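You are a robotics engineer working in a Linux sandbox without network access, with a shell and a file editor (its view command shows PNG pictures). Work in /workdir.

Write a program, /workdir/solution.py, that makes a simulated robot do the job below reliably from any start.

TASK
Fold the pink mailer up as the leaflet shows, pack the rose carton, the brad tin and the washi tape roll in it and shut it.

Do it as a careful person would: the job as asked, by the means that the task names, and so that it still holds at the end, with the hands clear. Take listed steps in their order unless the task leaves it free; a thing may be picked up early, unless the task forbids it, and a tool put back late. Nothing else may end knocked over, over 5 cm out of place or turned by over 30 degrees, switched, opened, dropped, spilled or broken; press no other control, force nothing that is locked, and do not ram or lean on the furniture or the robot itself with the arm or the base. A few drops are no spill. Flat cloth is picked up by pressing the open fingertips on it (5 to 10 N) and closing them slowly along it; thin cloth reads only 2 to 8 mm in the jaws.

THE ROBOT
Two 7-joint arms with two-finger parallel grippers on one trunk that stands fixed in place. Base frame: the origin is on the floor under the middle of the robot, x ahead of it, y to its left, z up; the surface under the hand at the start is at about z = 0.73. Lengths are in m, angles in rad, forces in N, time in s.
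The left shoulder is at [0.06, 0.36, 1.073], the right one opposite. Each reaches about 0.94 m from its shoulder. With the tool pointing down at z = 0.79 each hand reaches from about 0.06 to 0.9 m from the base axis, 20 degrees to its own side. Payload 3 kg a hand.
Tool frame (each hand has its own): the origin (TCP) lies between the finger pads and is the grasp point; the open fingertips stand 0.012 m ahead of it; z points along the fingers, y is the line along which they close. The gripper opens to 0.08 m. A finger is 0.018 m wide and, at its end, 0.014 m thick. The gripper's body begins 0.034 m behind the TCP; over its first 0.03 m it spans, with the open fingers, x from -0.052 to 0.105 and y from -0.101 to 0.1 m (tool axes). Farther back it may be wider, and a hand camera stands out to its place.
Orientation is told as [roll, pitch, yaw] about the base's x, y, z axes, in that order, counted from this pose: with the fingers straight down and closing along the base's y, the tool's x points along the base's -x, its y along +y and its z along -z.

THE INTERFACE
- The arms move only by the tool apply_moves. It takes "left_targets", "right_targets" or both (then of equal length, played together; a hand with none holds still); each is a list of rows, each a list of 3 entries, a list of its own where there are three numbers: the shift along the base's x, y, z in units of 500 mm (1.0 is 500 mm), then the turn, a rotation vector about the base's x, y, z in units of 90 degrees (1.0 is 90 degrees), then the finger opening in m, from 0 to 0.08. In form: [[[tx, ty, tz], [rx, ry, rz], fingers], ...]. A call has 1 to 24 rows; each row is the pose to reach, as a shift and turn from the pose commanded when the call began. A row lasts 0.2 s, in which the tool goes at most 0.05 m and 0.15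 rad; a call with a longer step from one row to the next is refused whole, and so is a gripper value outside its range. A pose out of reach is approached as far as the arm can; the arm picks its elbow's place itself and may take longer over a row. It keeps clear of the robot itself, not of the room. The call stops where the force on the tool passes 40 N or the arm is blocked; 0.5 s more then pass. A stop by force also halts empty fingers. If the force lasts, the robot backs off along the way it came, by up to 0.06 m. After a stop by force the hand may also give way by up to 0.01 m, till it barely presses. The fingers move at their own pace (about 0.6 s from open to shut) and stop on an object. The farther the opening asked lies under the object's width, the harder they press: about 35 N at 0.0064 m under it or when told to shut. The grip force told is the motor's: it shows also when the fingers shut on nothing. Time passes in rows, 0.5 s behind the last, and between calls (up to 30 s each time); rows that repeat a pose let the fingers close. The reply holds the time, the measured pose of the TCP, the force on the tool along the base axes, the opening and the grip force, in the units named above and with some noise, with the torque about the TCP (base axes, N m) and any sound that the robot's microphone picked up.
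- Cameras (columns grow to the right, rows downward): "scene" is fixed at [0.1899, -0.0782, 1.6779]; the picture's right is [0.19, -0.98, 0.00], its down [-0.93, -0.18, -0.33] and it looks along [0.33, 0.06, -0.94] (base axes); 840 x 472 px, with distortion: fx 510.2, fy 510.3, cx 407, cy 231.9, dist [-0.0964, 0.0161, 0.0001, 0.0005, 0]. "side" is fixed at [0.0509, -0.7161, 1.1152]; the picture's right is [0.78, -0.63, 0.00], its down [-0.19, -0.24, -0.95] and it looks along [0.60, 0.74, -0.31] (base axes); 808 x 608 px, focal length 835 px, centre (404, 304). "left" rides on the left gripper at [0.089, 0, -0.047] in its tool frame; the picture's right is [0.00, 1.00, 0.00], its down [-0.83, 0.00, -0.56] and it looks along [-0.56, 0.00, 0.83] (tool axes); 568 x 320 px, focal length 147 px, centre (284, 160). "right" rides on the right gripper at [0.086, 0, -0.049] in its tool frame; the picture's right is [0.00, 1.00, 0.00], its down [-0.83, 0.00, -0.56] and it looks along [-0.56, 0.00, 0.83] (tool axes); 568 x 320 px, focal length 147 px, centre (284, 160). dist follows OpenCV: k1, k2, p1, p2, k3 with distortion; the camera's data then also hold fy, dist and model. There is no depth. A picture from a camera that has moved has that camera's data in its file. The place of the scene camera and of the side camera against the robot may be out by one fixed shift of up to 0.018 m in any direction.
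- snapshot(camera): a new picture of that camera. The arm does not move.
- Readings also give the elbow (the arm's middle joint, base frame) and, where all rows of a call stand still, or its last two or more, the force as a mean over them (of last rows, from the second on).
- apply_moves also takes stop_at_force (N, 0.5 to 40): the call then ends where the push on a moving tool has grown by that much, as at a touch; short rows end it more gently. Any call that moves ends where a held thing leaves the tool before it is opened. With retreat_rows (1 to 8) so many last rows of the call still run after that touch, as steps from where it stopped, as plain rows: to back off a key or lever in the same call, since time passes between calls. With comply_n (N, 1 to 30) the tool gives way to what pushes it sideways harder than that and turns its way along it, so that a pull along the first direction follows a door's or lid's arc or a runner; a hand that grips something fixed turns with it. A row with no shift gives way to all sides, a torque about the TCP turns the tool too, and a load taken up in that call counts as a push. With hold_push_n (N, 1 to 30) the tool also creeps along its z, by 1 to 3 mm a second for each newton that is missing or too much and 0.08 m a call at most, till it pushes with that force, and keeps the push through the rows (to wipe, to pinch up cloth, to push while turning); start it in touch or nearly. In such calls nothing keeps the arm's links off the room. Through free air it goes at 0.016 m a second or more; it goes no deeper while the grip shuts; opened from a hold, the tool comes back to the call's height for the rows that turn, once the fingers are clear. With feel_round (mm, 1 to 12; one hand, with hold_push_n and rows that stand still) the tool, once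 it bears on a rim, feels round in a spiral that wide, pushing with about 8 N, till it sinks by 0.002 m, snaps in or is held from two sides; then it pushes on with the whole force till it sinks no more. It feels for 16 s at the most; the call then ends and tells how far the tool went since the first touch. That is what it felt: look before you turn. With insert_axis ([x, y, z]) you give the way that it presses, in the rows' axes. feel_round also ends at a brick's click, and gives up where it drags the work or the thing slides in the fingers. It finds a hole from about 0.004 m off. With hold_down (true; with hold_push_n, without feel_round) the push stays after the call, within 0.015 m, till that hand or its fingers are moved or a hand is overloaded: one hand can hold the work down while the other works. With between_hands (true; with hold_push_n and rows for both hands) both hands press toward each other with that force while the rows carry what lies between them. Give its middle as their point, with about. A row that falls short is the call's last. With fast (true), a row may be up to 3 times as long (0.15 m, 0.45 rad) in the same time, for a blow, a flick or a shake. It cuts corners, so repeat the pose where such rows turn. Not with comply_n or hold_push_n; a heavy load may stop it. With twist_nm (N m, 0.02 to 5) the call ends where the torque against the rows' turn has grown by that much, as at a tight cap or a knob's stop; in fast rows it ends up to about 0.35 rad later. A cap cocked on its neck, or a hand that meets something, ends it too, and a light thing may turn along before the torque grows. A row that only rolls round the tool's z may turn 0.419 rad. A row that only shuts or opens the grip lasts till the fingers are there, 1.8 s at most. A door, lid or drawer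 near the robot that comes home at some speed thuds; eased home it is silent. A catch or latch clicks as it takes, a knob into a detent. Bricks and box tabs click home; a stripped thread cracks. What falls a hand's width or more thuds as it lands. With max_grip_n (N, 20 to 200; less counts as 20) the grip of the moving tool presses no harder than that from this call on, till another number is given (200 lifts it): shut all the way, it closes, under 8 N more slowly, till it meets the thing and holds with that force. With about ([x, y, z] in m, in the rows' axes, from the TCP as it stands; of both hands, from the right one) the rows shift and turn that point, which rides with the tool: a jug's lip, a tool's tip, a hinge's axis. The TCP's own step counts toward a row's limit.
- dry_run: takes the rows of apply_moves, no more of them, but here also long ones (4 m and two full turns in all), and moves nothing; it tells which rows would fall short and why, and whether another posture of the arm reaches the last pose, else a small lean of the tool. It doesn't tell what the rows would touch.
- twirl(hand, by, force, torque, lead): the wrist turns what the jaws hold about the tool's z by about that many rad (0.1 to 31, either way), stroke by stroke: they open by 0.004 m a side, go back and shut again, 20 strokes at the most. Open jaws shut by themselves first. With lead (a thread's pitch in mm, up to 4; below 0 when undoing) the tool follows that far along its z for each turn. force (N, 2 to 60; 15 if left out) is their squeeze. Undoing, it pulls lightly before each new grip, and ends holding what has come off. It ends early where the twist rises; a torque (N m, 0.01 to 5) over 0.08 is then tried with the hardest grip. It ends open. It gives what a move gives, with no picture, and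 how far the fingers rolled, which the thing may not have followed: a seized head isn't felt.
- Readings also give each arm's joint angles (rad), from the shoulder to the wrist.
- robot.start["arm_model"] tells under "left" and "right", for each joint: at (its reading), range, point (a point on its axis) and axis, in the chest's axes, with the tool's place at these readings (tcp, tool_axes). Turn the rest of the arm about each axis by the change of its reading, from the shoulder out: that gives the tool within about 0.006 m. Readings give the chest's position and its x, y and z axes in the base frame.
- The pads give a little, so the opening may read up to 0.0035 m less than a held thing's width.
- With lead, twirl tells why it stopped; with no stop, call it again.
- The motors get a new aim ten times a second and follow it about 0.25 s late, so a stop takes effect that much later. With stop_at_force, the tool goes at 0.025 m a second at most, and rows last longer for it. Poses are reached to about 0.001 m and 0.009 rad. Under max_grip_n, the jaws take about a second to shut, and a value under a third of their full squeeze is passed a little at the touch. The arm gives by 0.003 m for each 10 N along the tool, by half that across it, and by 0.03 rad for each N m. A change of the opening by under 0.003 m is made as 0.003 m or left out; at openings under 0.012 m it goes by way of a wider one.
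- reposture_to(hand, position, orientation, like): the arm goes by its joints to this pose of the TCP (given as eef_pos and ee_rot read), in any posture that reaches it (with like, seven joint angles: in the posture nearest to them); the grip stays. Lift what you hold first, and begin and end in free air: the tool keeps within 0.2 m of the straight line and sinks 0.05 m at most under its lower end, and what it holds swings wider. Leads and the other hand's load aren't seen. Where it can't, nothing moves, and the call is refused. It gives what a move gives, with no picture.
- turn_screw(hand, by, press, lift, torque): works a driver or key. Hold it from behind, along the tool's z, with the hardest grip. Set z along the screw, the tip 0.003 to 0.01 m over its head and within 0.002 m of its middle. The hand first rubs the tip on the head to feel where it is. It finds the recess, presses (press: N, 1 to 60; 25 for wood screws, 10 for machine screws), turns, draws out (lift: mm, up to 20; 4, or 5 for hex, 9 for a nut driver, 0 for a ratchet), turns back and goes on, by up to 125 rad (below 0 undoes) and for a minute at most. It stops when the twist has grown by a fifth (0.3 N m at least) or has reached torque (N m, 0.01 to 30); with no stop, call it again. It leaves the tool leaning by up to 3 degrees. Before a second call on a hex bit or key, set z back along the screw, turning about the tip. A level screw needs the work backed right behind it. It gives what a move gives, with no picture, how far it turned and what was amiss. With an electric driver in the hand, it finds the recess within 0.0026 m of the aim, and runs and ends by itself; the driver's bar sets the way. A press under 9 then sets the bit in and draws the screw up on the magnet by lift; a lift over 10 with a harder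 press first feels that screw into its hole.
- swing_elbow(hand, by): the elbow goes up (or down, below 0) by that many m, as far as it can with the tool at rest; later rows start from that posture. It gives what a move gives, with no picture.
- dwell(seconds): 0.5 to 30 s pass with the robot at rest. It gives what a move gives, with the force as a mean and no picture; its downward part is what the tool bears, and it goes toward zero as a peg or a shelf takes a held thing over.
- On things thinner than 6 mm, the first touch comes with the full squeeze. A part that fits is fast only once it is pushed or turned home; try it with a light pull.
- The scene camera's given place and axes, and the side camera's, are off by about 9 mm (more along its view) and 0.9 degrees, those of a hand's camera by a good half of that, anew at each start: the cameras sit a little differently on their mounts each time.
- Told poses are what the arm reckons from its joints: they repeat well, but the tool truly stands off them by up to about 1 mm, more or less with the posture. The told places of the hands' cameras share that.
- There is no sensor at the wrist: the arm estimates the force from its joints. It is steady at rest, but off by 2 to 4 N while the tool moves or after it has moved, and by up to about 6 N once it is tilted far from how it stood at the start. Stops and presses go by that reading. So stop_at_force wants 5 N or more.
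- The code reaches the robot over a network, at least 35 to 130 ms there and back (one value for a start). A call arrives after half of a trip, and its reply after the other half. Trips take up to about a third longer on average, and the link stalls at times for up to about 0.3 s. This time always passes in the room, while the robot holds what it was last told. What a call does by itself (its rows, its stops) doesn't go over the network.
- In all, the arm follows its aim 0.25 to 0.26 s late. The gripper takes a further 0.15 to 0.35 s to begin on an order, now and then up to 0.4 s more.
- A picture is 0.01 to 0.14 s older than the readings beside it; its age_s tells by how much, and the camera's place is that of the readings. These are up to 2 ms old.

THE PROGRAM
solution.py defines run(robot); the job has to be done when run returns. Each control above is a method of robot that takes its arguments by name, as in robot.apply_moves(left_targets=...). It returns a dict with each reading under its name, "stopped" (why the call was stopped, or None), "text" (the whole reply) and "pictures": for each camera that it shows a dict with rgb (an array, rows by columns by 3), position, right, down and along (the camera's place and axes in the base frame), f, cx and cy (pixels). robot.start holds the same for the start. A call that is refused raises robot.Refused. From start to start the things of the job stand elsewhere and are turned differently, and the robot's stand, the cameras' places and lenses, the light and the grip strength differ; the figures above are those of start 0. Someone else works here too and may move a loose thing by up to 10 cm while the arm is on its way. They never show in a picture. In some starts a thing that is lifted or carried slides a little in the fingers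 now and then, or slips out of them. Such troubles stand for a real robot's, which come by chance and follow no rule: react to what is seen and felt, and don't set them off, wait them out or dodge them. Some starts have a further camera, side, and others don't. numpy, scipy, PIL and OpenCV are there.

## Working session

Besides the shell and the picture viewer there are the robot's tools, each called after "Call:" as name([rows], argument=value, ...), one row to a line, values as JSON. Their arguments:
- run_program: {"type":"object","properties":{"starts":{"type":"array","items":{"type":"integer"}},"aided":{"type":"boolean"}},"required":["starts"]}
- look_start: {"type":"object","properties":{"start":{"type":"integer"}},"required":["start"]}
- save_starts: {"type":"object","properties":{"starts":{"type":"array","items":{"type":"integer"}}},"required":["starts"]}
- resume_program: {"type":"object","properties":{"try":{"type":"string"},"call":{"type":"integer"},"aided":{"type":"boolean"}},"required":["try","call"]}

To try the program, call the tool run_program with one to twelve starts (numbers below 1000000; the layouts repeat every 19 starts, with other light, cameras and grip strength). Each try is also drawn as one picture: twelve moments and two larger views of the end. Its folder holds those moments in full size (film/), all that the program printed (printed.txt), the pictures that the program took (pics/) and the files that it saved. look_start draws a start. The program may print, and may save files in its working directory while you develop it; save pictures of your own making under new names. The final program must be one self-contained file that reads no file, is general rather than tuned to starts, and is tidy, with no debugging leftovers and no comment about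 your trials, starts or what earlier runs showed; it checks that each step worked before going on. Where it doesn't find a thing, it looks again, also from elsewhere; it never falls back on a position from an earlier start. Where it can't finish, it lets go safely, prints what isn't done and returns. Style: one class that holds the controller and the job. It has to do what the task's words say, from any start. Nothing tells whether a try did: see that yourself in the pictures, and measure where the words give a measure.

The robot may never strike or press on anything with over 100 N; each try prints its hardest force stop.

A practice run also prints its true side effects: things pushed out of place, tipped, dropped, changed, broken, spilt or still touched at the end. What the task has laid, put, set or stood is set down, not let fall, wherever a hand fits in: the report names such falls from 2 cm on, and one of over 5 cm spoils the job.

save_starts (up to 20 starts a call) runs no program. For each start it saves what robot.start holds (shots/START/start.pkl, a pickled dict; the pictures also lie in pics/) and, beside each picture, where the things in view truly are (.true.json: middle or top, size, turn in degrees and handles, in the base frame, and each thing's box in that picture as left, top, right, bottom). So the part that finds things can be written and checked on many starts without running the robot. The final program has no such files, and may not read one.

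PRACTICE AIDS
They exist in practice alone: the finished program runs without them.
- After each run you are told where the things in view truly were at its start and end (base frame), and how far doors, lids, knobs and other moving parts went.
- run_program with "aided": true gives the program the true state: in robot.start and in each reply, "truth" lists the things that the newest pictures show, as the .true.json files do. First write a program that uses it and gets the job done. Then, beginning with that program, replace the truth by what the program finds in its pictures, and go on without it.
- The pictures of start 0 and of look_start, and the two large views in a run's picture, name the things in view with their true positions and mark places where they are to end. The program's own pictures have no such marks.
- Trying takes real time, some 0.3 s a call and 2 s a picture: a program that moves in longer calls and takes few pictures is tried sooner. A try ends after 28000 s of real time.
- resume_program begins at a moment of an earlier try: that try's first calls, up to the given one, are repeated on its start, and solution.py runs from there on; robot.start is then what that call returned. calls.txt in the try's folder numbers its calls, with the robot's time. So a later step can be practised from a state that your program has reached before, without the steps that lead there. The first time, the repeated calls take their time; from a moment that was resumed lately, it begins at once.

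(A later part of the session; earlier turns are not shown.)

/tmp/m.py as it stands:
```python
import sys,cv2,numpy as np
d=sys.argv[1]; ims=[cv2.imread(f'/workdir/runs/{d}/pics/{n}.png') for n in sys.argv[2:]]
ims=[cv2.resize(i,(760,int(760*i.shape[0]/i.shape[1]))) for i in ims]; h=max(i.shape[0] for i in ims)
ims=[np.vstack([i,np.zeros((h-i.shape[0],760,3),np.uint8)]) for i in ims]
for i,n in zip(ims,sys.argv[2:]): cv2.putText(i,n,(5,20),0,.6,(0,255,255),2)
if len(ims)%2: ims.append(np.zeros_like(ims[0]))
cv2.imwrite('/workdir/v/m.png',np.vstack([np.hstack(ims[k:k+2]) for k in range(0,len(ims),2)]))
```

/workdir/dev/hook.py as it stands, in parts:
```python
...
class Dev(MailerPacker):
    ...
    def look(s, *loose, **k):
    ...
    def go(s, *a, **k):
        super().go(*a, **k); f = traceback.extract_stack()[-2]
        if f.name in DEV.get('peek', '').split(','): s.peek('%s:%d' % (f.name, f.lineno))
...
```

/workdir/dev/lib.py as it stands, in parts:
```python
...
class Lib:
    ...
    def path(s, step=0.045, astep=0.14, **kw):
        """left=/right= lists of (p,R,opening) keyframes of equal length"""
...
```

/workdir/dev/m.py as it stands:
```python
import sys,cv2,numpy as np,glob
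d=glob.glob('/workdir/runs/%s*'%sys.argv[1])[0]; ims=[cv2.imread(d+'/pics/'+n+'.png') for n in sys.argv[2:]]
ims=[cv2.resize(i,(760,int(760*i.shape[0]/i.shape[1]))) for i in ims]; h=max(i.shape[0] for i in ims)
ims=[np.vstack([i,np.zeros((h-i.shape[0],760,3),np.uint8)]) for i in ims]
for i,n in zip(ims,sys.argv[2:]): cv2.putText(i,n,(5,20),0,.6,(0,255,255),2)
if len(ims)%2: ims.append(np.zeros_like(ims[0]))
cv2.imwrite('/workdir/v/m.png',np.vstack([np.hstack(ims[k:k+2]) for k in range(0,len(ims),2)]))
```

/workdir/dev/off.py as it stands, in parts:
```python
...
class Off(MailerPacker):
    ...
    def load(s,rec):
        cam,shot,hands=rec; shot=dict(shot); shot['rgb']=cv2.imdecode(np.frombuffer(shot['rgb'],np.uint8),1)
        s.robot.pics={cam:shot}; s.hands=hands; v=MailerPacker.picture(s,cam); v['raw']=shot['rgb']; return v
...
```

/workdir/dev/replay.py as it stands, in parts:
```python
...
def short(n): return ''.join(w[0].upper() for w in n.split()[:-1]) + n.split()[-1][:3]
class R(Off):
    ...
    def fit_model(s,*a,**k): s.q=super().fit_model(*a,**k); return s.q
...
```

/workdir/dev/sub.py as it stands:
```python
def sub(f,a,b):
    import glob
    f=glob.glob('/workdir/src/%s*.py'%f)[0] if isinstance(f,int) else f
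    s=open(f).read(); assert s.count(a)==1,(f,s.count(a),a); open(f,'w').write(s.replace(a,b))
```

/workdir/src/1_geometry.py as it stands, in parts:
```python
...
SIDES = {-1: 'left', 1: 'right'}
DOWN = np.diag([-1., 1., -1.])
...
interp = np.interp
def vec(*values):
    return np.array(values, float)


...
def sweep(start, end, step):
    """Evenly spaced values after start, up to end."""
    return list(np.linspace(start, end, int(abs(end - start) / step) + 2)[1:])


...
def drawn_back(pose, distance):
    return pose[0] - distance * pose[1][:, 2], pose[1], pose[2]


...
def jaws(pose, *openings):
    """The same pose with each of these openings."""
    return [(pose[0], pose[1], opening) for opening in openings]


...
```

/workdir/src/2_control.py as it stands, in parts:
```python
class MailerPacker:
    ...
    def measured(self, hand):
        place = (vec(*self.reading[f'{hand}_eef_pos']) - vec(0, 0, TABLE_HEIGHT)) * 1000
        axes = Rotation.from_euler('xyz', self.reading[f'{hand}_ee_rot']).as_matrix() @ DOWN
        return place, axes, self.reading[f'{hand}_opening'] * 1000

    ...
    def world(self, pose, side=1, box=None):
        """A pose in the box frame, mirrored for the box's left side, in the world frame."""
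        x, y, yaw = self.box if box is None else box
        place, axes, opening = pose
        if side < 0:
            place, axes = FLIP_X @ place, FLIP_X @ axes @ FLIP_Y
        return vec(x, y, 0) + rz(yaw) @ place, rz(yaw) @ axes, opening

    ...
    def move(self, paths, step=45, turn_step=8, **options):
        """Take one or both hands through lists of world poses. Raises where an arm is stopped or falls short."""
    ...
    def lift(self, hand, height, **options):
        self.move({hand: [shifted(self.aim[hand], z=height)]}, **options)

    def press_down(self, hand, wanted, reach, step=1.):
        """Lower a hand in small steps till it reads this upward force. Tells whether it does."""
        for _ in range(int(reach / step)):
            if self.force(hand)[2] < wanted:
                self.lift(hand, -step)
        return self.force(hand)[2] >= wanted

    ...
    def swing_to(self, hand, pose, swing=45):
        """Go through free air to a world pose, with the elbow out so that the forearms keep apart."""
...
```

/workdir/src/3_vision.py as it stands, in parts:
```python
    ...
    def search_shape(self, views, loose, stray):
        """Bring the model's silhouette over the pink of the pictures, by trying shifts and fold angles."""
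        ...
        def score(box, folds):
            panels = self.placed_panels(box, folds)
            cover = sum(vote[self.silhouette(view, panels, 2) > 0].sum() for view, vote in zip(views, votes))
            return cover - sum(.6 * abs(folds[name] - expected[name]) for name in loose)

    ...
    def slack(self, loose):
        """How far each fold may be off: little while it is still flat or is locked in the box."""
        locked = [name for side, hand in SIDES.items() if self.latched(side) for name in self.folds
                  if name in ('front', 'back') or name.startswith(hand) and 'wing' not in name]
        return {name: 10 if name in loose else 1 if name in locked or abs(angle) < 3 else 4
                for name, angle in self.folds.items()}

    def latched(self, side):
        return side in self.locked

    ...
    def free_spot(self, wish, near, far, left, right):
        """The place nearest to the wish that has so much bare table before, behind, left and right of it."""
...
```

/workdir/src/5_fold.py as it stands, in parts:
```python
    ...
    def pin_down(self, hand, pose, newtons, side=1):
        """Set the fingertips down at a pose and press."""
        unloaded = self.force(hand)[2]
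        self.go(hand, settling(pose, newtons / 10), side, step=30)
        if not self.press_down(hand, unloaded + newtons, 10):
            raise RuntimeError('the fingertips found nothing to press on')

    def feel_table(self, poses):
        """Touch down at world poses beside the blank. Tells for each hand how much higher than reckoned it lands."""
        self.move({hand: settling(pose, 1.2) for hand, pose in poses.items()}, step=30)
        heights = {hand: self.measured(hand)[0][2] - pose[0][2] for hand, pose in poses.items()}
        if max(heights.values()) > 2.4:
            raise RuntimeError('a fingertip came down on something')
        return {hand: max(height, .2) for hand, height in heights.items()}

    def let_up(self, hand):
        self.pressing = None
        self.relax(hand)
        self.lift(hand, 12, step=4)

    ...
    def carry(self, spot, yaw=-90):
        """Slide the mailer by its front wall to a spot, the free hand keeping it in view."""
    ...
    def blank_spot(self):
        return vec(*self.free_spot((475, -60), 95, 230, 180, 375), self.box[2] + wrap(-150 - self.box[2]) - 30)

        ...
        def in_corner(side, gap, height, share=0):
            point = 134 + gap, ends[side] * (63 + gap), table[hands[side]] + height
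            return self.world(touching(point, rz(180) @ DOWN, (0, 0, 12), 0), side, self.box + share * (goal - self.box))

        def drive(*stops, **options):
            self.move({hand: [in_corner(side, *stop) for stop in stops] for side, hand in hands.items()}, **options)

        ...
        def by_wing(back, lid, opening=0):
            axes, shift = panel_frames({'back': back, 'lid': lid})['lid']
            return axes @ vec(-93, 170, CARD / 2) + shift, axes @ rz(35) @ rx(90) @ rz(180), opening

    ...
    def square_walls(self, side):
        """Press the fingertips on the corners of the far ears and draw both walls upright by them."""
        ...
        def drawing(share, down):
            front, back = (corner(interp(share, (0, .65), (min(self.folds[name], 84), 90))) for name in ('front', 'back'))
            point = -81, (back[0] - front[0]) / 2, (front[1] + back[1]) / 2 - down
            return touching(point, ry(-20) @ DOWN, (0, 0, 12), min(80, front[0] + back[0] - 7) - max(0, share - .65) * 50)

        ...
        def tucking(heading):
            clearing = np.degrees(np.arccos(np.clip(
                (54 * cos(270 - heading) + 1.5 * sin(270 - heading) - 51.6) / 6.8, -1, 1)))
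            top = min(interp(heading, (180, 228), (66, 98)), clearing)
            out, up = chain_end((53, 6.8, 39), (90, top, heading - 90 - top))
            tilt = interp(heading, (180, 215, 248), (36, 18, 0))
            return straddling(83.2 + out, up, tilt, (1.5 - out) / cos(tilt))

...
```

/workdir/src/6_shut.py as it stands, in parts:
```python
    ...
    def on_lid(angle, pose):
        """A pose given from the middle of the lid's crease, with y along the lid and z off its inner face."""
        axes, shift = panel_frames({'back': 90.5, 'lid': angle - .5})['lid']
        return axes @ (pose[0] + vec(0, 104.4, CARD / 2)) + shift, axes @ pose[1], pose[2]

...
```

View /workdir/runs/061_start0/film.png

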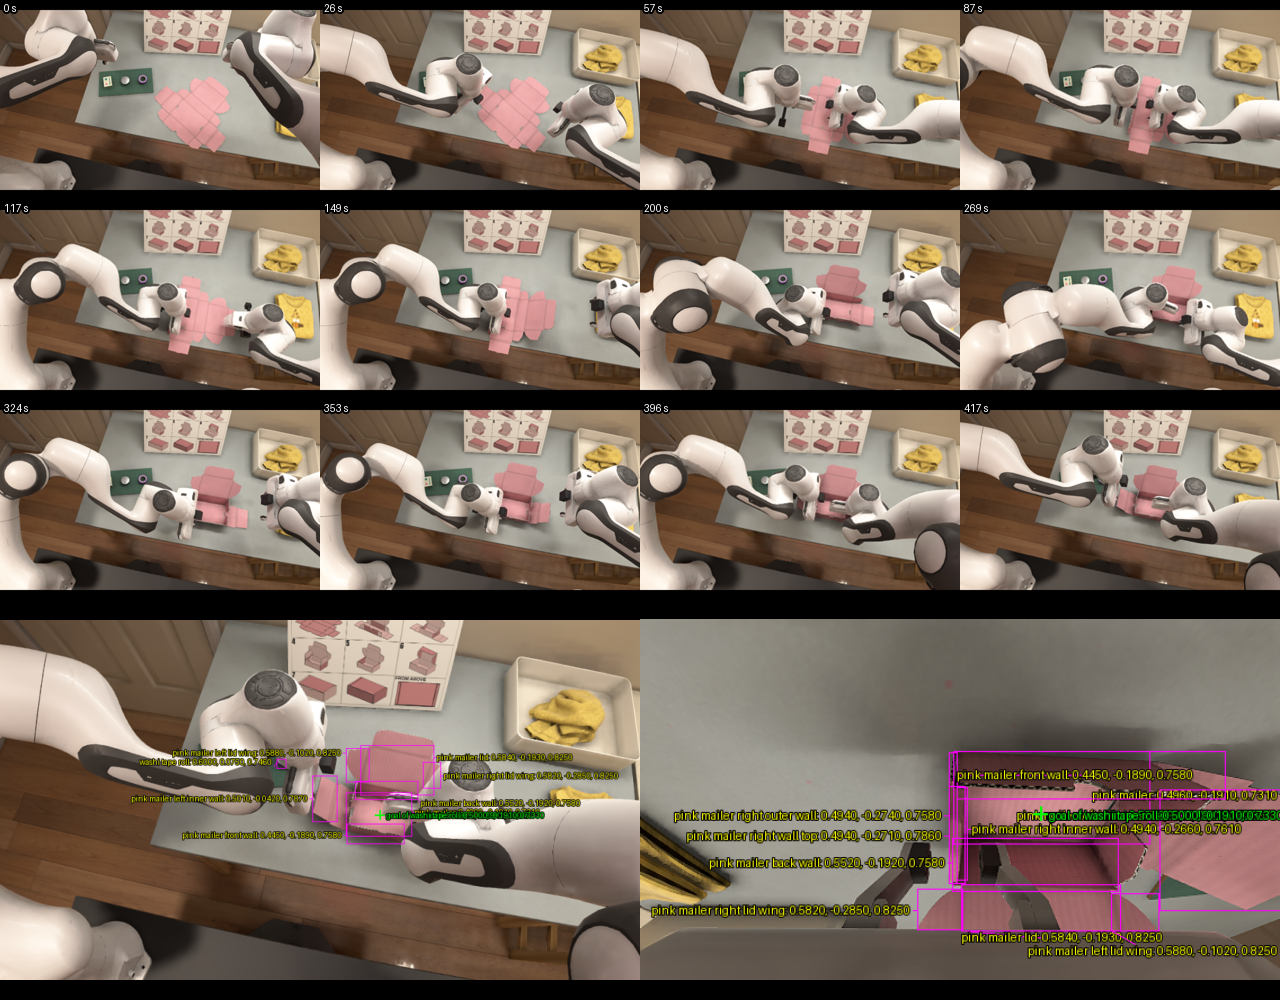

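View /workdir/runs/061_start5/film.png

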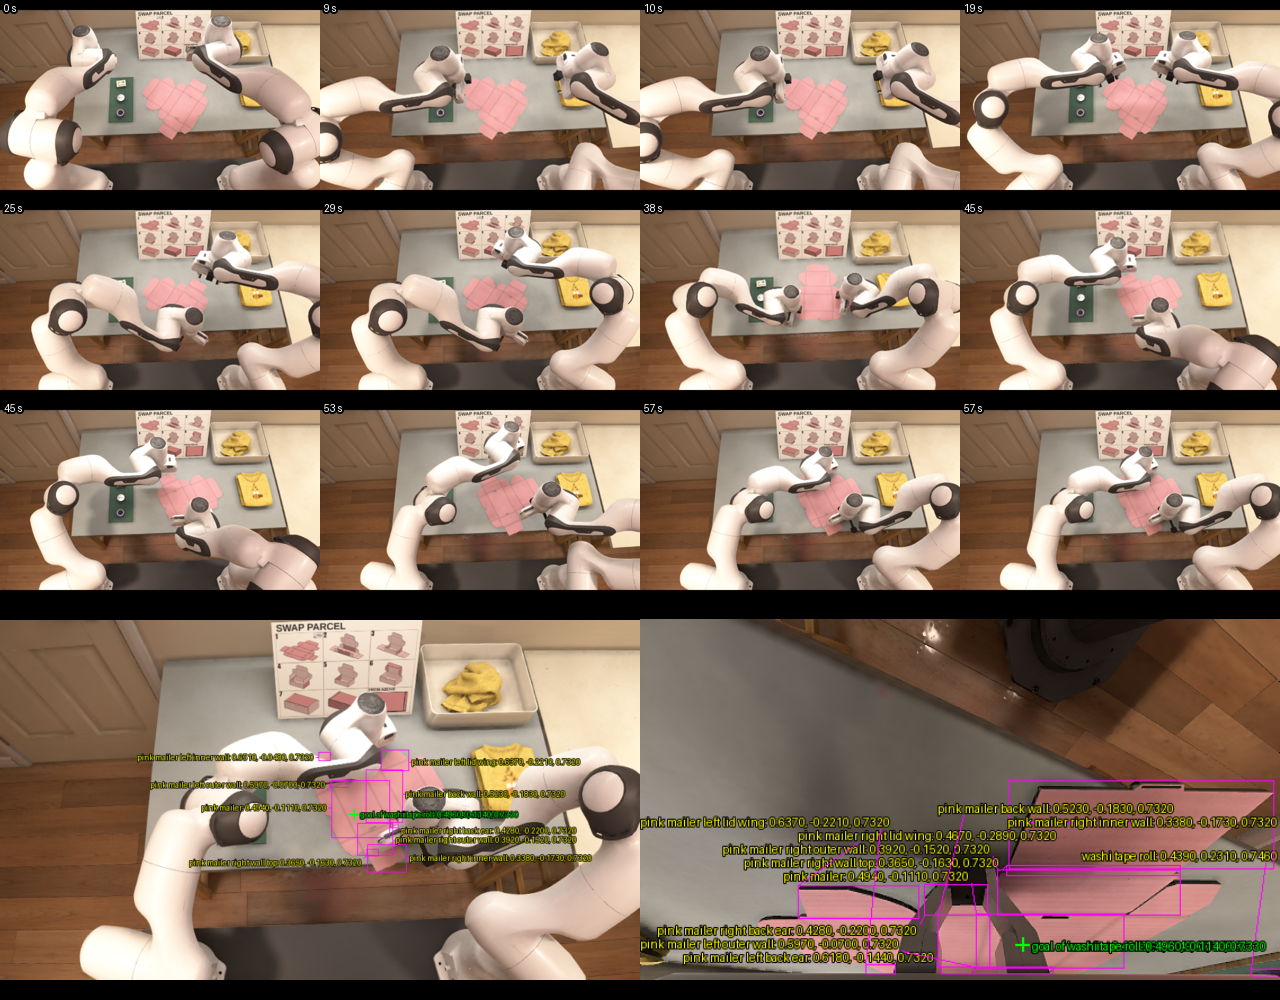

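```bash
cd /workdir && cat runs/061_start5/calls.txt | sed -n 17,42p | tr '\n' ';'; python3 - <<'E'
import pickle,numpy as np
np.set_printoptions(precision=2,suppress=True,linewidth=200)
for i in range(19):
    s=pickle.load(open(f'shots/{i}/start.pkl','rb'))
    print(i,np.array(s['left_eef_pos']),np.array(s['left_ee_rot']),np.array(s['right_eef_pos']),np.array(s['right_ee_rot']),np.array(s['chest position']), list(s['pictures']))
E
cat dev/fake.py; cat dev/off.py
```

```text
17 19.2 s snapshot;18 23.8 s reposture_to;19 25.1 s apply_moves;20 26.9 s reposture_to;21 28.2 s apply_moves;22 28.4 s snapshot;23 28.5 s snapshot;24 28.7 s snapshot;25 32.3 s apply_moves;26 37.7 s apply_moves;27 42.7 s apply_moves;28 45.0 s apply_moves;29 45.1 s snapshot;30 45.2 s snapshot;31 45.4 s snapshot;32 47.9 s reposture_to;33 48.6 s apply_moves;34 51.8 s reposture_to;35 52.5 s apply_moves;36 52.6 s snapshot;37 52.8 s snapshot;38 53.0 s snapshot;39 56.6 s apply_moves;40 56.7 s snapshot;41 56.8 s snapshot;42 56.9 s snapshot;0 [0.51 0.22 1.05] [0. 0. 0.] [ 0.57 -0.32  1.07] [ 0. -0. -0.] [0.   0.   1.07] ['scene', 'right', 'left', 'side']
1 [0.59 0.2  1.  ] [0. 0. 0.] [ 0.58 -0.23  1.02] [0. 0. 0.] [-0.   -0.    1.07] ['scene', 'right', 'left', 'side']
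2 [0.44 0.4  1.03] [-0.  0.  0.] [ 0.59 -0.12  1.02] [ 0. -0.  0.] [ 0.   -0.    1.07] ['scene', 'right', 'left', 'side']
3 [0.55 0.16 1.07] [0. 0. 0.] [ 0.51 -0.21  1.05] [0. 0. 0.] [ 0.   -0.    1.07] ['scene', 'right', 'left', 'side']
4 [0.67 0.18 0.99] [0. 0. 0.] [ 0.55 -0.32  1.02] [ 0.  0. -0.] [-0.    0.    1.07] ['scene', 'right', 'left', 'side']
5 [0.6  0.31 0.99] [0. 0. 0.] [ 0.57 -0.2   1.06] [0. 0. 0.] [0.   0.   1.07] ['scene', 'right', 'left', 'side']
6 [0.5  0.26 1.01] [0. 0. 0.] [ 0.59 -0.15  1.01] [0. 0. 0.] [0.   0.   1.07] ['scene', 'right', 'left', 'side']
7 [0.6  0.29 0.98] [0. 0. 0.] [ 0.6  -0.24  0.97] [0. 0. 0.] [0.   0.   1.07] ['scene', 'right', 'left', 'side']
8 [0.54 0.17 0.97] [-0. -0.  0.] [ 0.54 -0.27  0.98] [0. 0. 0.] [0.   0.   1.07] ['scene', 'right', 'left', 'side']
9 [0.51 0.13 1.03] [ 0. -0.  0.] [ 0.48 -0.31  1.03] [0. 0. 0.] [0.   0.   1.07] ['scene', 'right', 'left', 'side']
10 [0.46 0.31 1.05] [0. 0. 0.] [ 0.48 -0.06  1.03] [0. 0. 0.] [ 0.   -0.    1.07] ['scene', 'right', 'left', 'side']
11 [0.65 0.19 0.98] [0. 0. 0.] [ 0.55 -0.32  1.05] [0. 0. 0.] [-0.   -0.    1.07] ['scene', 'right', 'left', 'side']
12 [0.54 0.3  1.04] [0. 0. 0.] [ 0.61 -0.28  1.  ] [ 0.  0. -0.] [-0.    0.    1.07] ['scene', 'right', 'left', 'side']
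13 [0.46 0.3  1.04] [ 0.  0. -0.] [ 0.41 -0.05  1.06] [ 0. -0.  0.] [-0.    0.    1.07] ['scene', 'right', 'left', 'side']
14 [0.54 0.38 1.  ] [0. 0. 0.] [ 0.63 -0.21  0.99] [0. 0. 0.] [-0.    0.    1.07] ['scene', 'right', 'left', 'side']
15 [0.54 0.12 0.98] [0. 0. 0.] [ 0.6  -0.32  1.05] [0. 0. 0.] [-0.    0.    1.07] ['scene', 'right', 'left', 'side']
16 [0.41 0.38 1.07] [0. 0. 0.] [ 0.48 -0.05  1.01] [0. 0. 0.] [0.   0.   1.07] ['scene', 'right', 'left', 'side']
17 [0.42 0.34 1.03] [0. 0. 0.] [ 0.58 -0.12  1.01] [0. 0. 0.] [ 0.   -0.    1.07] ['scene', 'right', 'left', 'side']
18 [0.56 0.26 1.05] [0. 0. 0.] [ 0.53 -0.3   1.06] [0. 0. 0.] [-0.   -0.    1.07] ['scene', 'right', 'left', 'side']
"""kinematics-only stand-in: python3 dev/fake.py x y  -> joint margins, hand gaps, extents per stage"""
import sys, glob, pickle, numpy as np
sys.path.insert(0,'/workdir/dev')
SRC=''.join(open(f).read() for f in sorted(glob.glob('/workdir/src/[1-7]*.py'))); LINES=SRC.split('\n')
exec(compile(SRC,'SOL','exec'))
import traceback
def site():
    fr=[f for f in traceback.extract_stack() if f.filename=='SOL' and f.name not in ('run','move','go','swing_to','fold_box','fill_box','shut_box','lift')]
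    return ' > '.join('%s:%d'%(f.name,f.lineno) for f in fr)+'  | '+(LINES[fr[-1].lineno-1].strip()[:80] if fr else '')
import kin, model
np.set_printoptions(precision=2,suppress=True,linewidth=200)
st=pickle.load(open('/workdir/shots/0/start.pkl','rb'))
class Fake:
    class Refused(Exception): pass
    def __init__(s):
        s.start=st; s.q={h:np.array(st[h+'_joint angles']) for h in HANDS}; s.o={h:.08 for h in HANDS}; s.cmd={h:kin.ARM[h].fk(s.q[h])[:2] for h in HANDS}; s.reset(); s.t=0
    def reset(s): s.st=dict(marg=(9,),arm=9,hand=999,err=0,ext={}); s.warn={}
    def note(s):
        P={}
        for h in HANDS:
            m=kin.margin(h,s.q[h])
            if m.min()<s.st['marg'][0]: s.st['marg']=(round(float(m.min()),2),h,int(m.argmin())+1)
            if m.min()<.15: k=('j%d %s'%(m.argmin()+1,h),site()); s.warn[k]=min(s.warn.get(k,9),m.min())
            p,R=s.cmd[h]; p=(p-[0,0,.73])*1000; P[h]=(p,R,np.vstack([model.corners(a,b,5) for a,b in model.parts(s.o[h]*1000).values()])@R.T+p)
            if s.job.box is not None:
                for z in (8,28,65):
                    Q=P[h][2]; Q=Q[Q[:,2]<z][:,:2]-s.job.box[:2]
                    if len(Q): s.st['ext'][z]=np.maximum(s.st['ext'].get(z,-999),[-Q[:,0].min(),Q[:,0].max(),Q[:,1].max(),-Q[:,1].min()])
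        g=kin.armgap(s.q['left'],s.q['right']); s.st['arm']=min(s.st['arm'],g)
        if g<.04: k=('arm',site()); s.warn[k]=min(s.warn.get(k,99),g*1000)
        Q=(P['left'][2]-P['right'][0])@P['right'][1]; g=min(model.sdf(Q,a,b).min() for a,b in model.parts(s.o['right']*1000).values()); s.st['hand']=min(s.st['hand'],g)
        if g<25: k=('hand',site()); s.warn[k]=min(s.warn.get(k,99),g)
    def read(s):
        r={'stopped':None,'text':''}
        for h in HANDS:
            p,R=s.cmd[h]; r[h+'_eef_pos']=p; r[h+'_ee_rot']=Rotation.from_matrix(R@DOWN).as_euler('xyz'); r[h+'_opening']=max(s.o[h],.04 if s.job.carrying else .003); r[h+'_ft_force']=[0,0,0]
        return r
    def apply_moves(s,**k):
        c0=dict(s.cmd); hs=[h for h in HANDS if h+'_targets' in k]; N=len(k[hs[0]+'_targets']); assert N<=24; s.t+=N*.2+.6
        if 'max_grip_n' in k: s.job.carrying=k['max_grip_n']<100
        for i in range(N):
            for h in hs:
                t,w,o=k[h+'_targets'][i]; p=c0[h][0]+np.array(t)*.5; R=Rotation.from_rotvec(np.array(w)*np.pi/2).as_matrix()@c0[h][1]
                assert np.linalg.norm(p-s.cmd[h][0])<.05 and np.linalg.norm(turn_between(R,s.cmd[h][1]))<.15
                s.cmd[h]=(p,R); s.o[h]=o; s.q[h],e=kin.ARM[h].ik(p,R,s.q[h]); s.st['err']=max(s.st['err'],e)
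            if i%3==0 or i==N-1: s.note()
        return s.read()
    def reposture_to(s,hand,position,orientation,like):
        q0=s.q[hand]; R=Rotation.from_euler('xyz',orientation).as_matrix()@DOWN; q1,e=kin.ARM[hand].ik(np.array(position),R,np.array(like)); s.st['err']=max(s.st['err'],e); s.t+=3
        for t in np.linspace(0,1,6): s.q[hand]=q0+(q1-q0)*t; s.cmd[hand]=kin.ARM[hand].fk(s.q[hand])[:2]; s.note()
        if np.abs(q1-q0).max()>2.6: print('   big swing',hand,q1-q0)
        return s.read()
class J(MailerPacker):
    carrying=False
    def look(s,*a,**k): pass
    def picture(s,c): pass
    def press_down(s,hand,n,reach,step=1.): s.lift(hand,-3); return True
    def free_spot(s,wish,near,far,left,right): return vec(max(X,wish[0]) if X>490 else (X if far>220 else wish[0]), np.clip(wish[1],YR+right,YL-left))
    def spot_things(s,view,middle,size,floor): return {n:vec(*middle[:2],40) for n in THINGS}
    def check_contents(s): s.overlook(s.box[:2]-(15,0),230); s.n=getattr(s,'n',0)+1; s.contents=dict.fromkeys(list(THINGS)[:s.n])
    def find_blank(s):
        for h in HANDS: s.swing_to(h,s.vantage(h,(470,-130),170,300),40)
        s.box=vec(X0,Y0,YAW); s.board=vec(X+80,YL+130)
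        for turn in (65,0,-65): s.move({h:[s.vantage(h,s.box,130,220,turn)] for h in HANDS})
        s.rep('find')
    def rep(s,what):
        r=s.robot; print('%-26s t=%3.0f'%(what,r.t),s.box.round(),r.st['marg'],'arm %.0f hand %.0f err %.0f'%(r.st['arm']*1000,r.st['hand'],r.st['err']*1000),{z:v.astype(int).tolist() for z,v in r.st['ext'].items()} if EXT else '')
        for k,v in r.warn.items(): print('      !',k[0],'%.2f'%v,k[1])
        r.reset()
    def ensure(s,what,done,step,*a): 
        step(*a); s.rep(what); s.k=getattr(s,'k',0)+1
        if N and s.k>=N[0]: raise SystemExit
X,YL,YR,X0,Y0,YAW=map(float,sys.argv[1:7]); EXT='e' in sys.argv; N=[int(a[1:]) for a in sys.argv[7:] if a[0]=='n']
f=Fake(); f.job=J(f); f.job.run()
"""offline helpers: load the program's code, replay saved pictures"""
import sys, glob, pickle, json, time, numpy as np
SRC=''.join(open(f).read() for f in sorted(glob.glob('/workdir/src/[1-7]*.py')))
exec(compile(SRC,'SOL','exec'))
np.set_printoptions(precision=1,suppress=True,linewidth=220)
ST=pickle.load(open('/workdir/shots/0/start.pkl','rb'))
class Stub:
    class Refused(Exception): pass
    def __init__(s,start=ST): s.start=start
    def snapshot(s,camera): return {'pictures':{camera:s.pics[camera]}}
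class Off(MailerPacker):
    def __init__(s,start=ST): super().__init__(Stub(start)); s.hands=None
    def measured(s,h): return s.hands[h] if getattr(s,'hands',None) else super().measured(h)
    def load(s,rec):
        cam,shot,hands=rec; shot=dict(shot); shot['rgb']=cv2.imdecode(np.frombuffer(shot['rgb'],np.uint8),1)
        s.robot.pics={cam:shot}; s.hands=hands; v=MailerPacker.picture(s,cam); v['raw']=shot['rgb']; return v
def draw(j,view,scale=2,box=None,folds=None,reach=3):
    im=cv2.resize(np.clip(view.get('raw',view['rgb']),0,255).astype(np.uint8)[...,::-1],None,fx=scale,fy=scale,interpolation=cv2.INTER_CUBIC)
    m=cv2.resize(view['open'],None,fx=scale,fy=scale)<.5; im[m]=(im[m]*.6+[60,30,0]).astype(np.uint8)
    P=j.placed_panels(j.box if box is None else box,j.folds if folds is None else folds); rim=j.match_rim(view,P,reach)
    if rim:
        for p,f,ok,w in zip(rim['pixel'],rim['found'],rim['matched'],rim['weight']):
            good=ok and np.linalg.norm(p-f)<1.2
            cv2.circle(im,tuple((((p+.5)*scale-.5)*4).astype(int)),4,(0,160,0) if good else (0,0,255) if not ok else (255,0,0),-1,cv2.LINE_AA,2)
    return im
```

```bash
cd /workdir && grep -n -i "lid\|press\|closed" runs/033*/printed.txt | head -20; sed -n '/^def back/,/^def /p' dev/stages.py | tail -22; python3 dev/m.py 061_start0 265_left 266_right 267_scene 301_scene
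```

```text
3:press 4 [-1.2  2.8 12.6] t=334 {'back wall': 65.6, 'front wall': 75.1} [0.495, -0.059, 0.731] -90.0 0
4:closed t=337 {'back wall': 65.6, 'front wall': 89.6, 'left back ear': 91.7, 'left front ear': 91.1, 'left outer wall': 42.7} [0.494, -0.06, 0.731] -89.0 0
6:pressed [90.4, 71.5, 17.6, 65.6, 89.6, 89.8, 89.8] [0.494, -0.06, 0.731] -89.0 [-0. -0.  0.] [ 2.  1. 15.] 0.0576 0.7816
31:end t=417 {'left outer wall': 89.5, 'left wall top': 83.1, 'left inner wall': 96.1, 'right outer wall': 89.4, 'right wall top': 89.6, 'right inner wall': 89.6, 'back wall': 89.1, 'front wall': 88.9, 'lid': -31.4} [0.493, -0.062, 0.731] -90.0 0
    def k2(a):
        l = I(a, [0, 10, 20, 40, 70], [6, 16, 25, 38, 54]); t = I(a, [0, 12], [0, 28])
        return at2(*edge_pt(L, [a, l, .25 * l], t, I(a, [0, 20], [14, 16]), I(a, [0, 10, 25], [2, 1, 0])), t)
    s.path(right=[at2(215, 70, 0), at2(207, 25, 0)]); s.path(right=[at2(205, 2, 0), at2(196.5, 2, 0)], step=.004); a0 = 0
    for a in (12, 35, 65):
        stroke(s, h, k2, a0, a, 1 if a < 13 else 2); a0 = a; s.ang(str(a), ['scene', 'right'], *N)
    s.path(right=[at2(40, 182, 28), at2(110, 150, 28), at2(170, 110, 28), at2(190, 170, 20)], step=.03); s.ang('rel', ['scene', 'left', 'right'], *N)
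    a0, l0 = [s.T['pink mailer ' + n]['now'] for n in N[:2]]
    def pinch(a, l, o, back=0, gam=35):
        Rf, t = frames({'back': a, 'lid': l})['lid']; z = -V(-sind(gam), cosd(gam), 0); x = V(-cosd(gam), -sind(gam), 0)
        return (s.P(*(Rf @ (V(-98, 170, 1.5) - back * z) + t)), B @ Rf @ np.c_[x, np.cross(z, x), z], o)
    p, R, _ = pinch(a0, l0 + 8, .08, 90); s.post(h, p + V(0, 0, .02), R, 45, .08)
    s.path(right=[pinch(a0, l0 + 5, .08, 50), pinch(a0, l0 + 3, .08)], step=.02); s.snap('right')
    s.path(right=[pinch(a0, l0 + 3, o) for o in (.06, .045, .03, .02, .012, 0, 0, 0)]); s.show('pinched'); s.ang('pinch', ['scene'], *N)
    def k3(a): return pinch(a, I(a, [a0, 70, 90, 143], [l0 + 3, 10, -5, -60]), 0.)
    for a in (70, 110, 143):
        stroke(s, h, k3, a0 if a == 70 else a1, a, 4); a1 = a; s.ang(str(a), ['scene', 'right'], *N); s.show('')
    stroke(s, h, lambda a: pinch(a, I(a, [76, 143], [-20, -60]), 0.), 143, 76, 5)
    s.path(right=[pinch(76, -20, .07)] * 3 + [pinch(76, -20, .07, 90)]); s.ang('rel', ['scene', 'right'], *N)
    s.go('left', s.cmd['left'][0] + V(0, 0, .02), step=.01); s.go('left', s.cmd['left'][0] + V(0, 0, .12))
MX = np.diag([-1., 1, 1]); MY = np.diag([1., -1, 1])
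def W(s, g, k):
```

View /workdir/v/m.png

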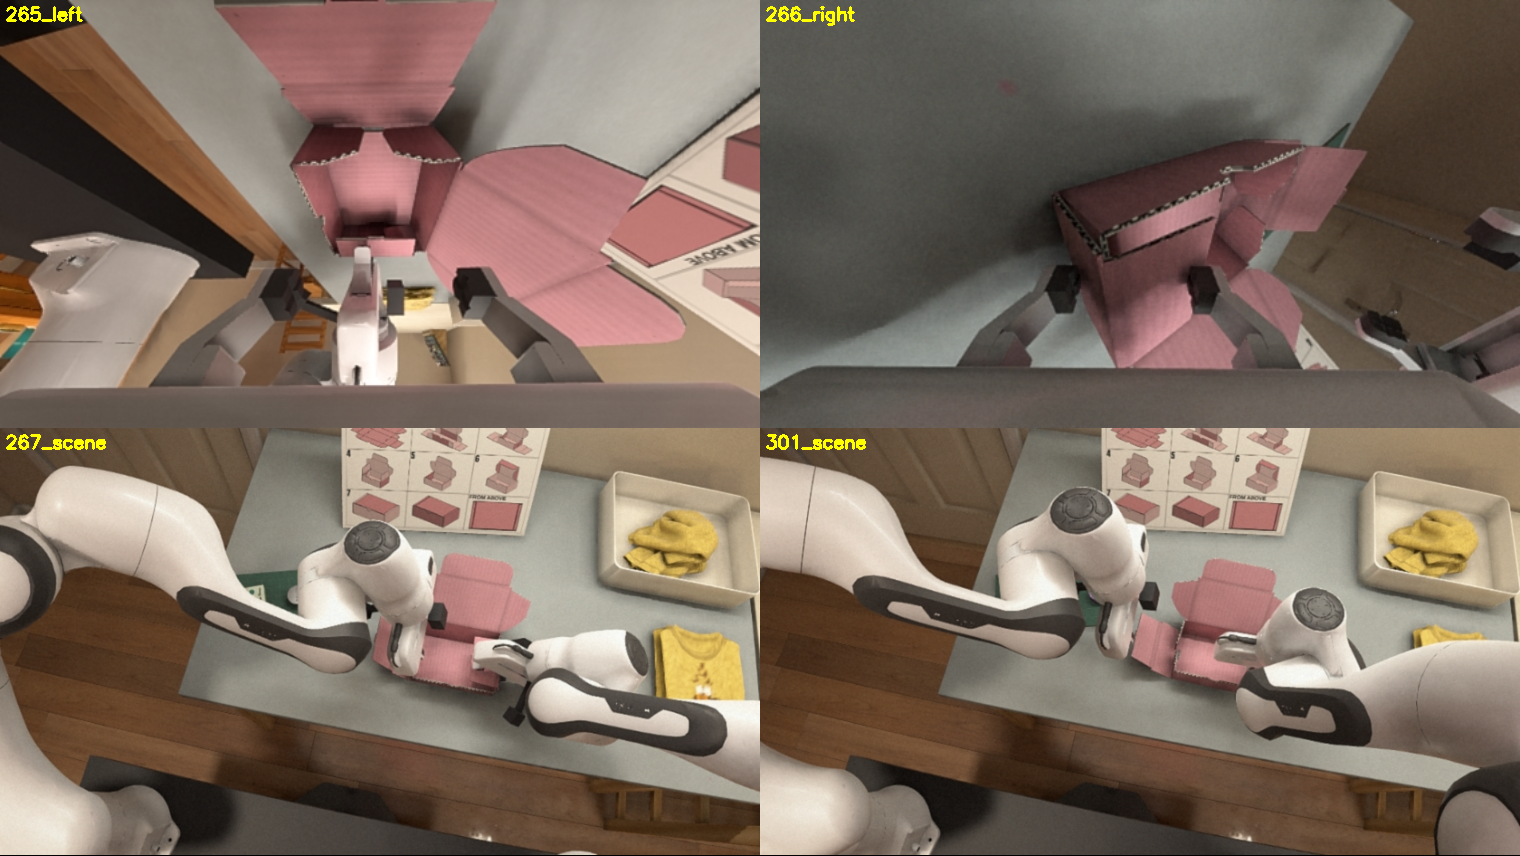

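```bash
cd /workdir && cat dev/sub.py
cat > /tmp/e1.py <<'E'
import sys; sys.path.insert(0,'/workdir/dev')
from sub import sub
# ---- control
sub(2,'''    def move(self, paths, step=45, turn_step=8, **options):
        """Take one or both hands through lists of world poses. Raises where an arm is stopped or falls short."""''',
'''    def move(self, paths, step=45, turn_step=8, leeway=16, **options):
        """Take one or both hands through lists of world poses. Raises where an arm is stopped or falls short."""''')
sub(2,"self.aim[hand][0]) > 16 for hand in batch[0]):","self.aim[hand][0]) > leeway for hand in batch[0]):")
# ---- vision
sub(3,'''        best = score(self.box, self.folds)
        for size in''','''        if stray > 32:
            shifts = [vec(x, y, turn) for x in range(-120, 121, 24) for y in range(-120, 121, 24)
                      for turn in range(-45, 46, 15)]
            self.box = self.box + max(shifts, key=lambda shift: score(self.box + shift, self.folds))
        best = score(self.box, self.folds)
        for size in''')
sub(3,'''        before = self.box.copy(), dict(self.folds)
        for reach in (stray, 32):
            self.box, self.folds = before[0].copy(), dict(before[1])
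            self.search_shape(views, loose, reach)
            if self.fit_model(views, self.slack(loose)) > .5:
                return
        self.box, self.folds = before
        raise RuntimeError('the mailer is not seen as expected')
''','''        box, folds, fits = self.box, self.folds, []
        for reach in (stray, 32, 120):
            self.box, self.folds = box.copy(), dict(folds)
            self.search_shape(views, loose, reach)
            fits.append((self.fit_model(views, self.slack(loose)) - .05 * len(fits), self.box, self.folds))
            if fits[-1][0] > .68:
                break
        match, self.box, self.folds = max(fits, key=lambda fit: fit[0])
        if match < .5:
            self.box, self.folds = box, folds
            raise RuntimeError('the mailer is not seen as expected')
''')
sub(3,'''        for middle in ((470, -130), (430, -250), (500, 0), (470, -130)):
''','''        self.move({hand: [(vec(480, -300 * side, 300), DOWN, 80)] for side, hand in SIDES.items()})
        for middle in ((470, -130), (430, -250), (500, 0), (470, -130)):
''')
# ---- folding
sub(5,"            self.move(rise)\n","            self.move(rise, leeway=60)\n")
sub(5,'''        goal = self.blank_spot()
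        way = goal - self.box
        halfway''','''        way = self.blank_spot() - self.box
        way /= np.ceil(max(abs(way[2]), 1) / 80)
        goal = self.box + way
        halfway''')
sub(5,'''        self.look()
        table = self.feel_table({hand: in_corner(side, 6, 0) for side, hand in hands.items()})
        drive((6, 1.2), (4, 1.2), *[(1.5, 1.2, share) for share in [0] + sweep(0, 1, .05)], step=12, turn_step=5)
        drive((5, 5, 1), (12, 120, 1), step=30)
''','''        self.look()
        table = self.feel_table({hand: in_corner(side, 9, 0) for side, hand in hands.items()})
        drive((9, .9), (4, .9), *[(1.5, .9, share) for share in [0] + sweep(0, 1, .05)], step=12, turn_step=5)
        drive((5, 5, 1), (12, 130, 1), step=30, leeway=50)
''')
sub(5,"self.world((vec(0, 130, 0), DOWN, 0))[0], height=230)","self.world((vec(0, 50, 0), DOWN, 0))[0], height=250)")
sub(5,'''        self.go('right', [by_wing(a, interp(a, (back, max(back + 1, 70), 90, 145), (lid + 3, min(lid, 10), -5, -58)))
                          for a in sweep(back, 145, 4)])
''','''        self.go('right', [by_wing(a, interp(a, (back, max(back + 1, 70), 90, 145), (lid + 3, min(lid, 10), -10, -100)))
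                          for a in sweep(back, 145, 3) + [145] * 2] + [by_wing(145, lid) for lid in sweep(-100, -70, 6)])
''')
sub(5,'''        self.go('right', [by_wing(a, -58) for a in sweep(145, 164, 3) + [164] * 3])
        self.go('right', [by_wing(a, interp(a, (82, 164), (-20, -58))) for a in sweep(164, 82, 5)])
        self.go('right', jaws(by_wing(82, -20), 50, 50, 50) + [drawn_back(by_wing(82, -20, 50), 90)])
        self.folds.update({'back': 79, 'lid': -22, 'left back ear': -14, 'right back ear': -14})
''','''        self.go('right', [by_wing(a, -70) for a in sweep(145, 164, 3) + [164] * 3])
        self.go('right', [by_wing(a, interp(a, (83, 164), (-40, -70))) for a in sweep(164, 83, 5)])
        self.go('right', jaws(by_wing(83, -40), 50, 50, 50) + [drawn_back(by_wing(83, -40, 50), 90)])
        self.folds.update({'back': 79, 'lid': -46, 'left back ear': -14, 'right back ear': -14})
''')
sub(5,'''            self.move(paths)
        self.look()
''','''            self.move(paths)
        self.look()
        if self.measured(SIDES[-self.holder])[2] < 1.5:
            raise RuntimeError('the front wall slipped out of the jaws')
''')
sub(5,"self.carry(self.free_spot((495, -60), 75, 165, left, right))","self.carry(self.free_spot((495, -60), 75, 175, left, right))")
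sub(5,"    def square_walls(self, side):","    def square_walls(self, side, newtons):")
sub(5,"self.pin_down(hand, drawing(0, 0), 16, side)","self.pin_down(hand, drawing(0, 0), newtons, side)")
sub(5,"- max(0, share - .65) * 50)","- max(0, share - .65) * 36)")
sub(5,"hold_push_n=14, hold_down=True)","hold_push_n=newtons - 2, hold_down=True)")
sub(5,'''        hand, first = SIDES[side], not self.latched(-side)
''','''        def seat():
            self.press_down(hand, unloaded + 14, 16, step=2)
            if not self.clicked:
                self.press_down(hand, unloaded + 24, 6, step=1.5)
            self.move({hand: jaws(self.aim[hand], 13, 13)})
            self.lift(hand, 1)
            self.press_down(hand, unloaded + 14, 10, step=1.5)
            self.lift(hand, 6, step=3)

        hand, first = SIDES[side], not self.latched(-side)
''')
sub(5,"            self.square_walls(side)\n","            self.square_walls(side, 18)\n")
sub(5,'''        self.press_down(hand, unloaded + 14, 16, step=2)
        if not self.clicked:
            self.press_down(hand, unloaded + 24, 6, step=1.5)
        self.move({hand: jaws(self.aim[hand], 13, 13)})
        self.lift(hand, 1)
        self.press_down(hand, unloaded + 14, 10, step=1.5)
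        self.lift(hand, 6, step=3)
        self.move({hand: jaws(self.aim[hand], 22, 30)})
''','''        seat()
        if first and not self.clicked:
            self.folds.update({f'{hand} top': 70, f'{hand} inner': 105, 'front': 86, 'back': 82})
            self.let_up(SIDES[-side])
            self.lift(SIDES[-side], 60)
            self.square_walls(side, 23)
            self.go(hand, [tucking(270)] * 3, side)
            seat()
        self.move({hand: jaws(self.aim[hand], 22, 30)})
''')
sub(6,'''        lid = self.folds['lid']
        self.swing_to('left', self.world(self.on_lid(lid, drawn_back(by_wing(0, 50), 70)), -1))''','''        lid = max(self.folds['lid'], -37)
        self.swing_to('left', self.world(self.on_lid(lid, drawn_back(by_wing(0, 50), 70)), -1))''')
sub(6,"self.folds.update({'lid': -32, 'tuck': 38,","self.folds.update({'lid': -35, 'tuck': 38,")
sub(7,'''        """Repeat a step, three times at the most, till the cameras show that it is done."""
        for _ in range(3):''','''        """Repeat a step, four times at the most, till the cameras show that it is done."""
        for _ in range(4):''')
E
python3 /tmp/e1.py
```

```text
def sub(f,a,b):
    import glob
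    f=glob.glob('/workdir/src/%s*.py'%f)[0] if isinstance(f,int) else f
    s=open(f).read(); assert s.count(a)==1,(f,s.count(a),a); open(f,'w').write(s.replace(a,b))
```

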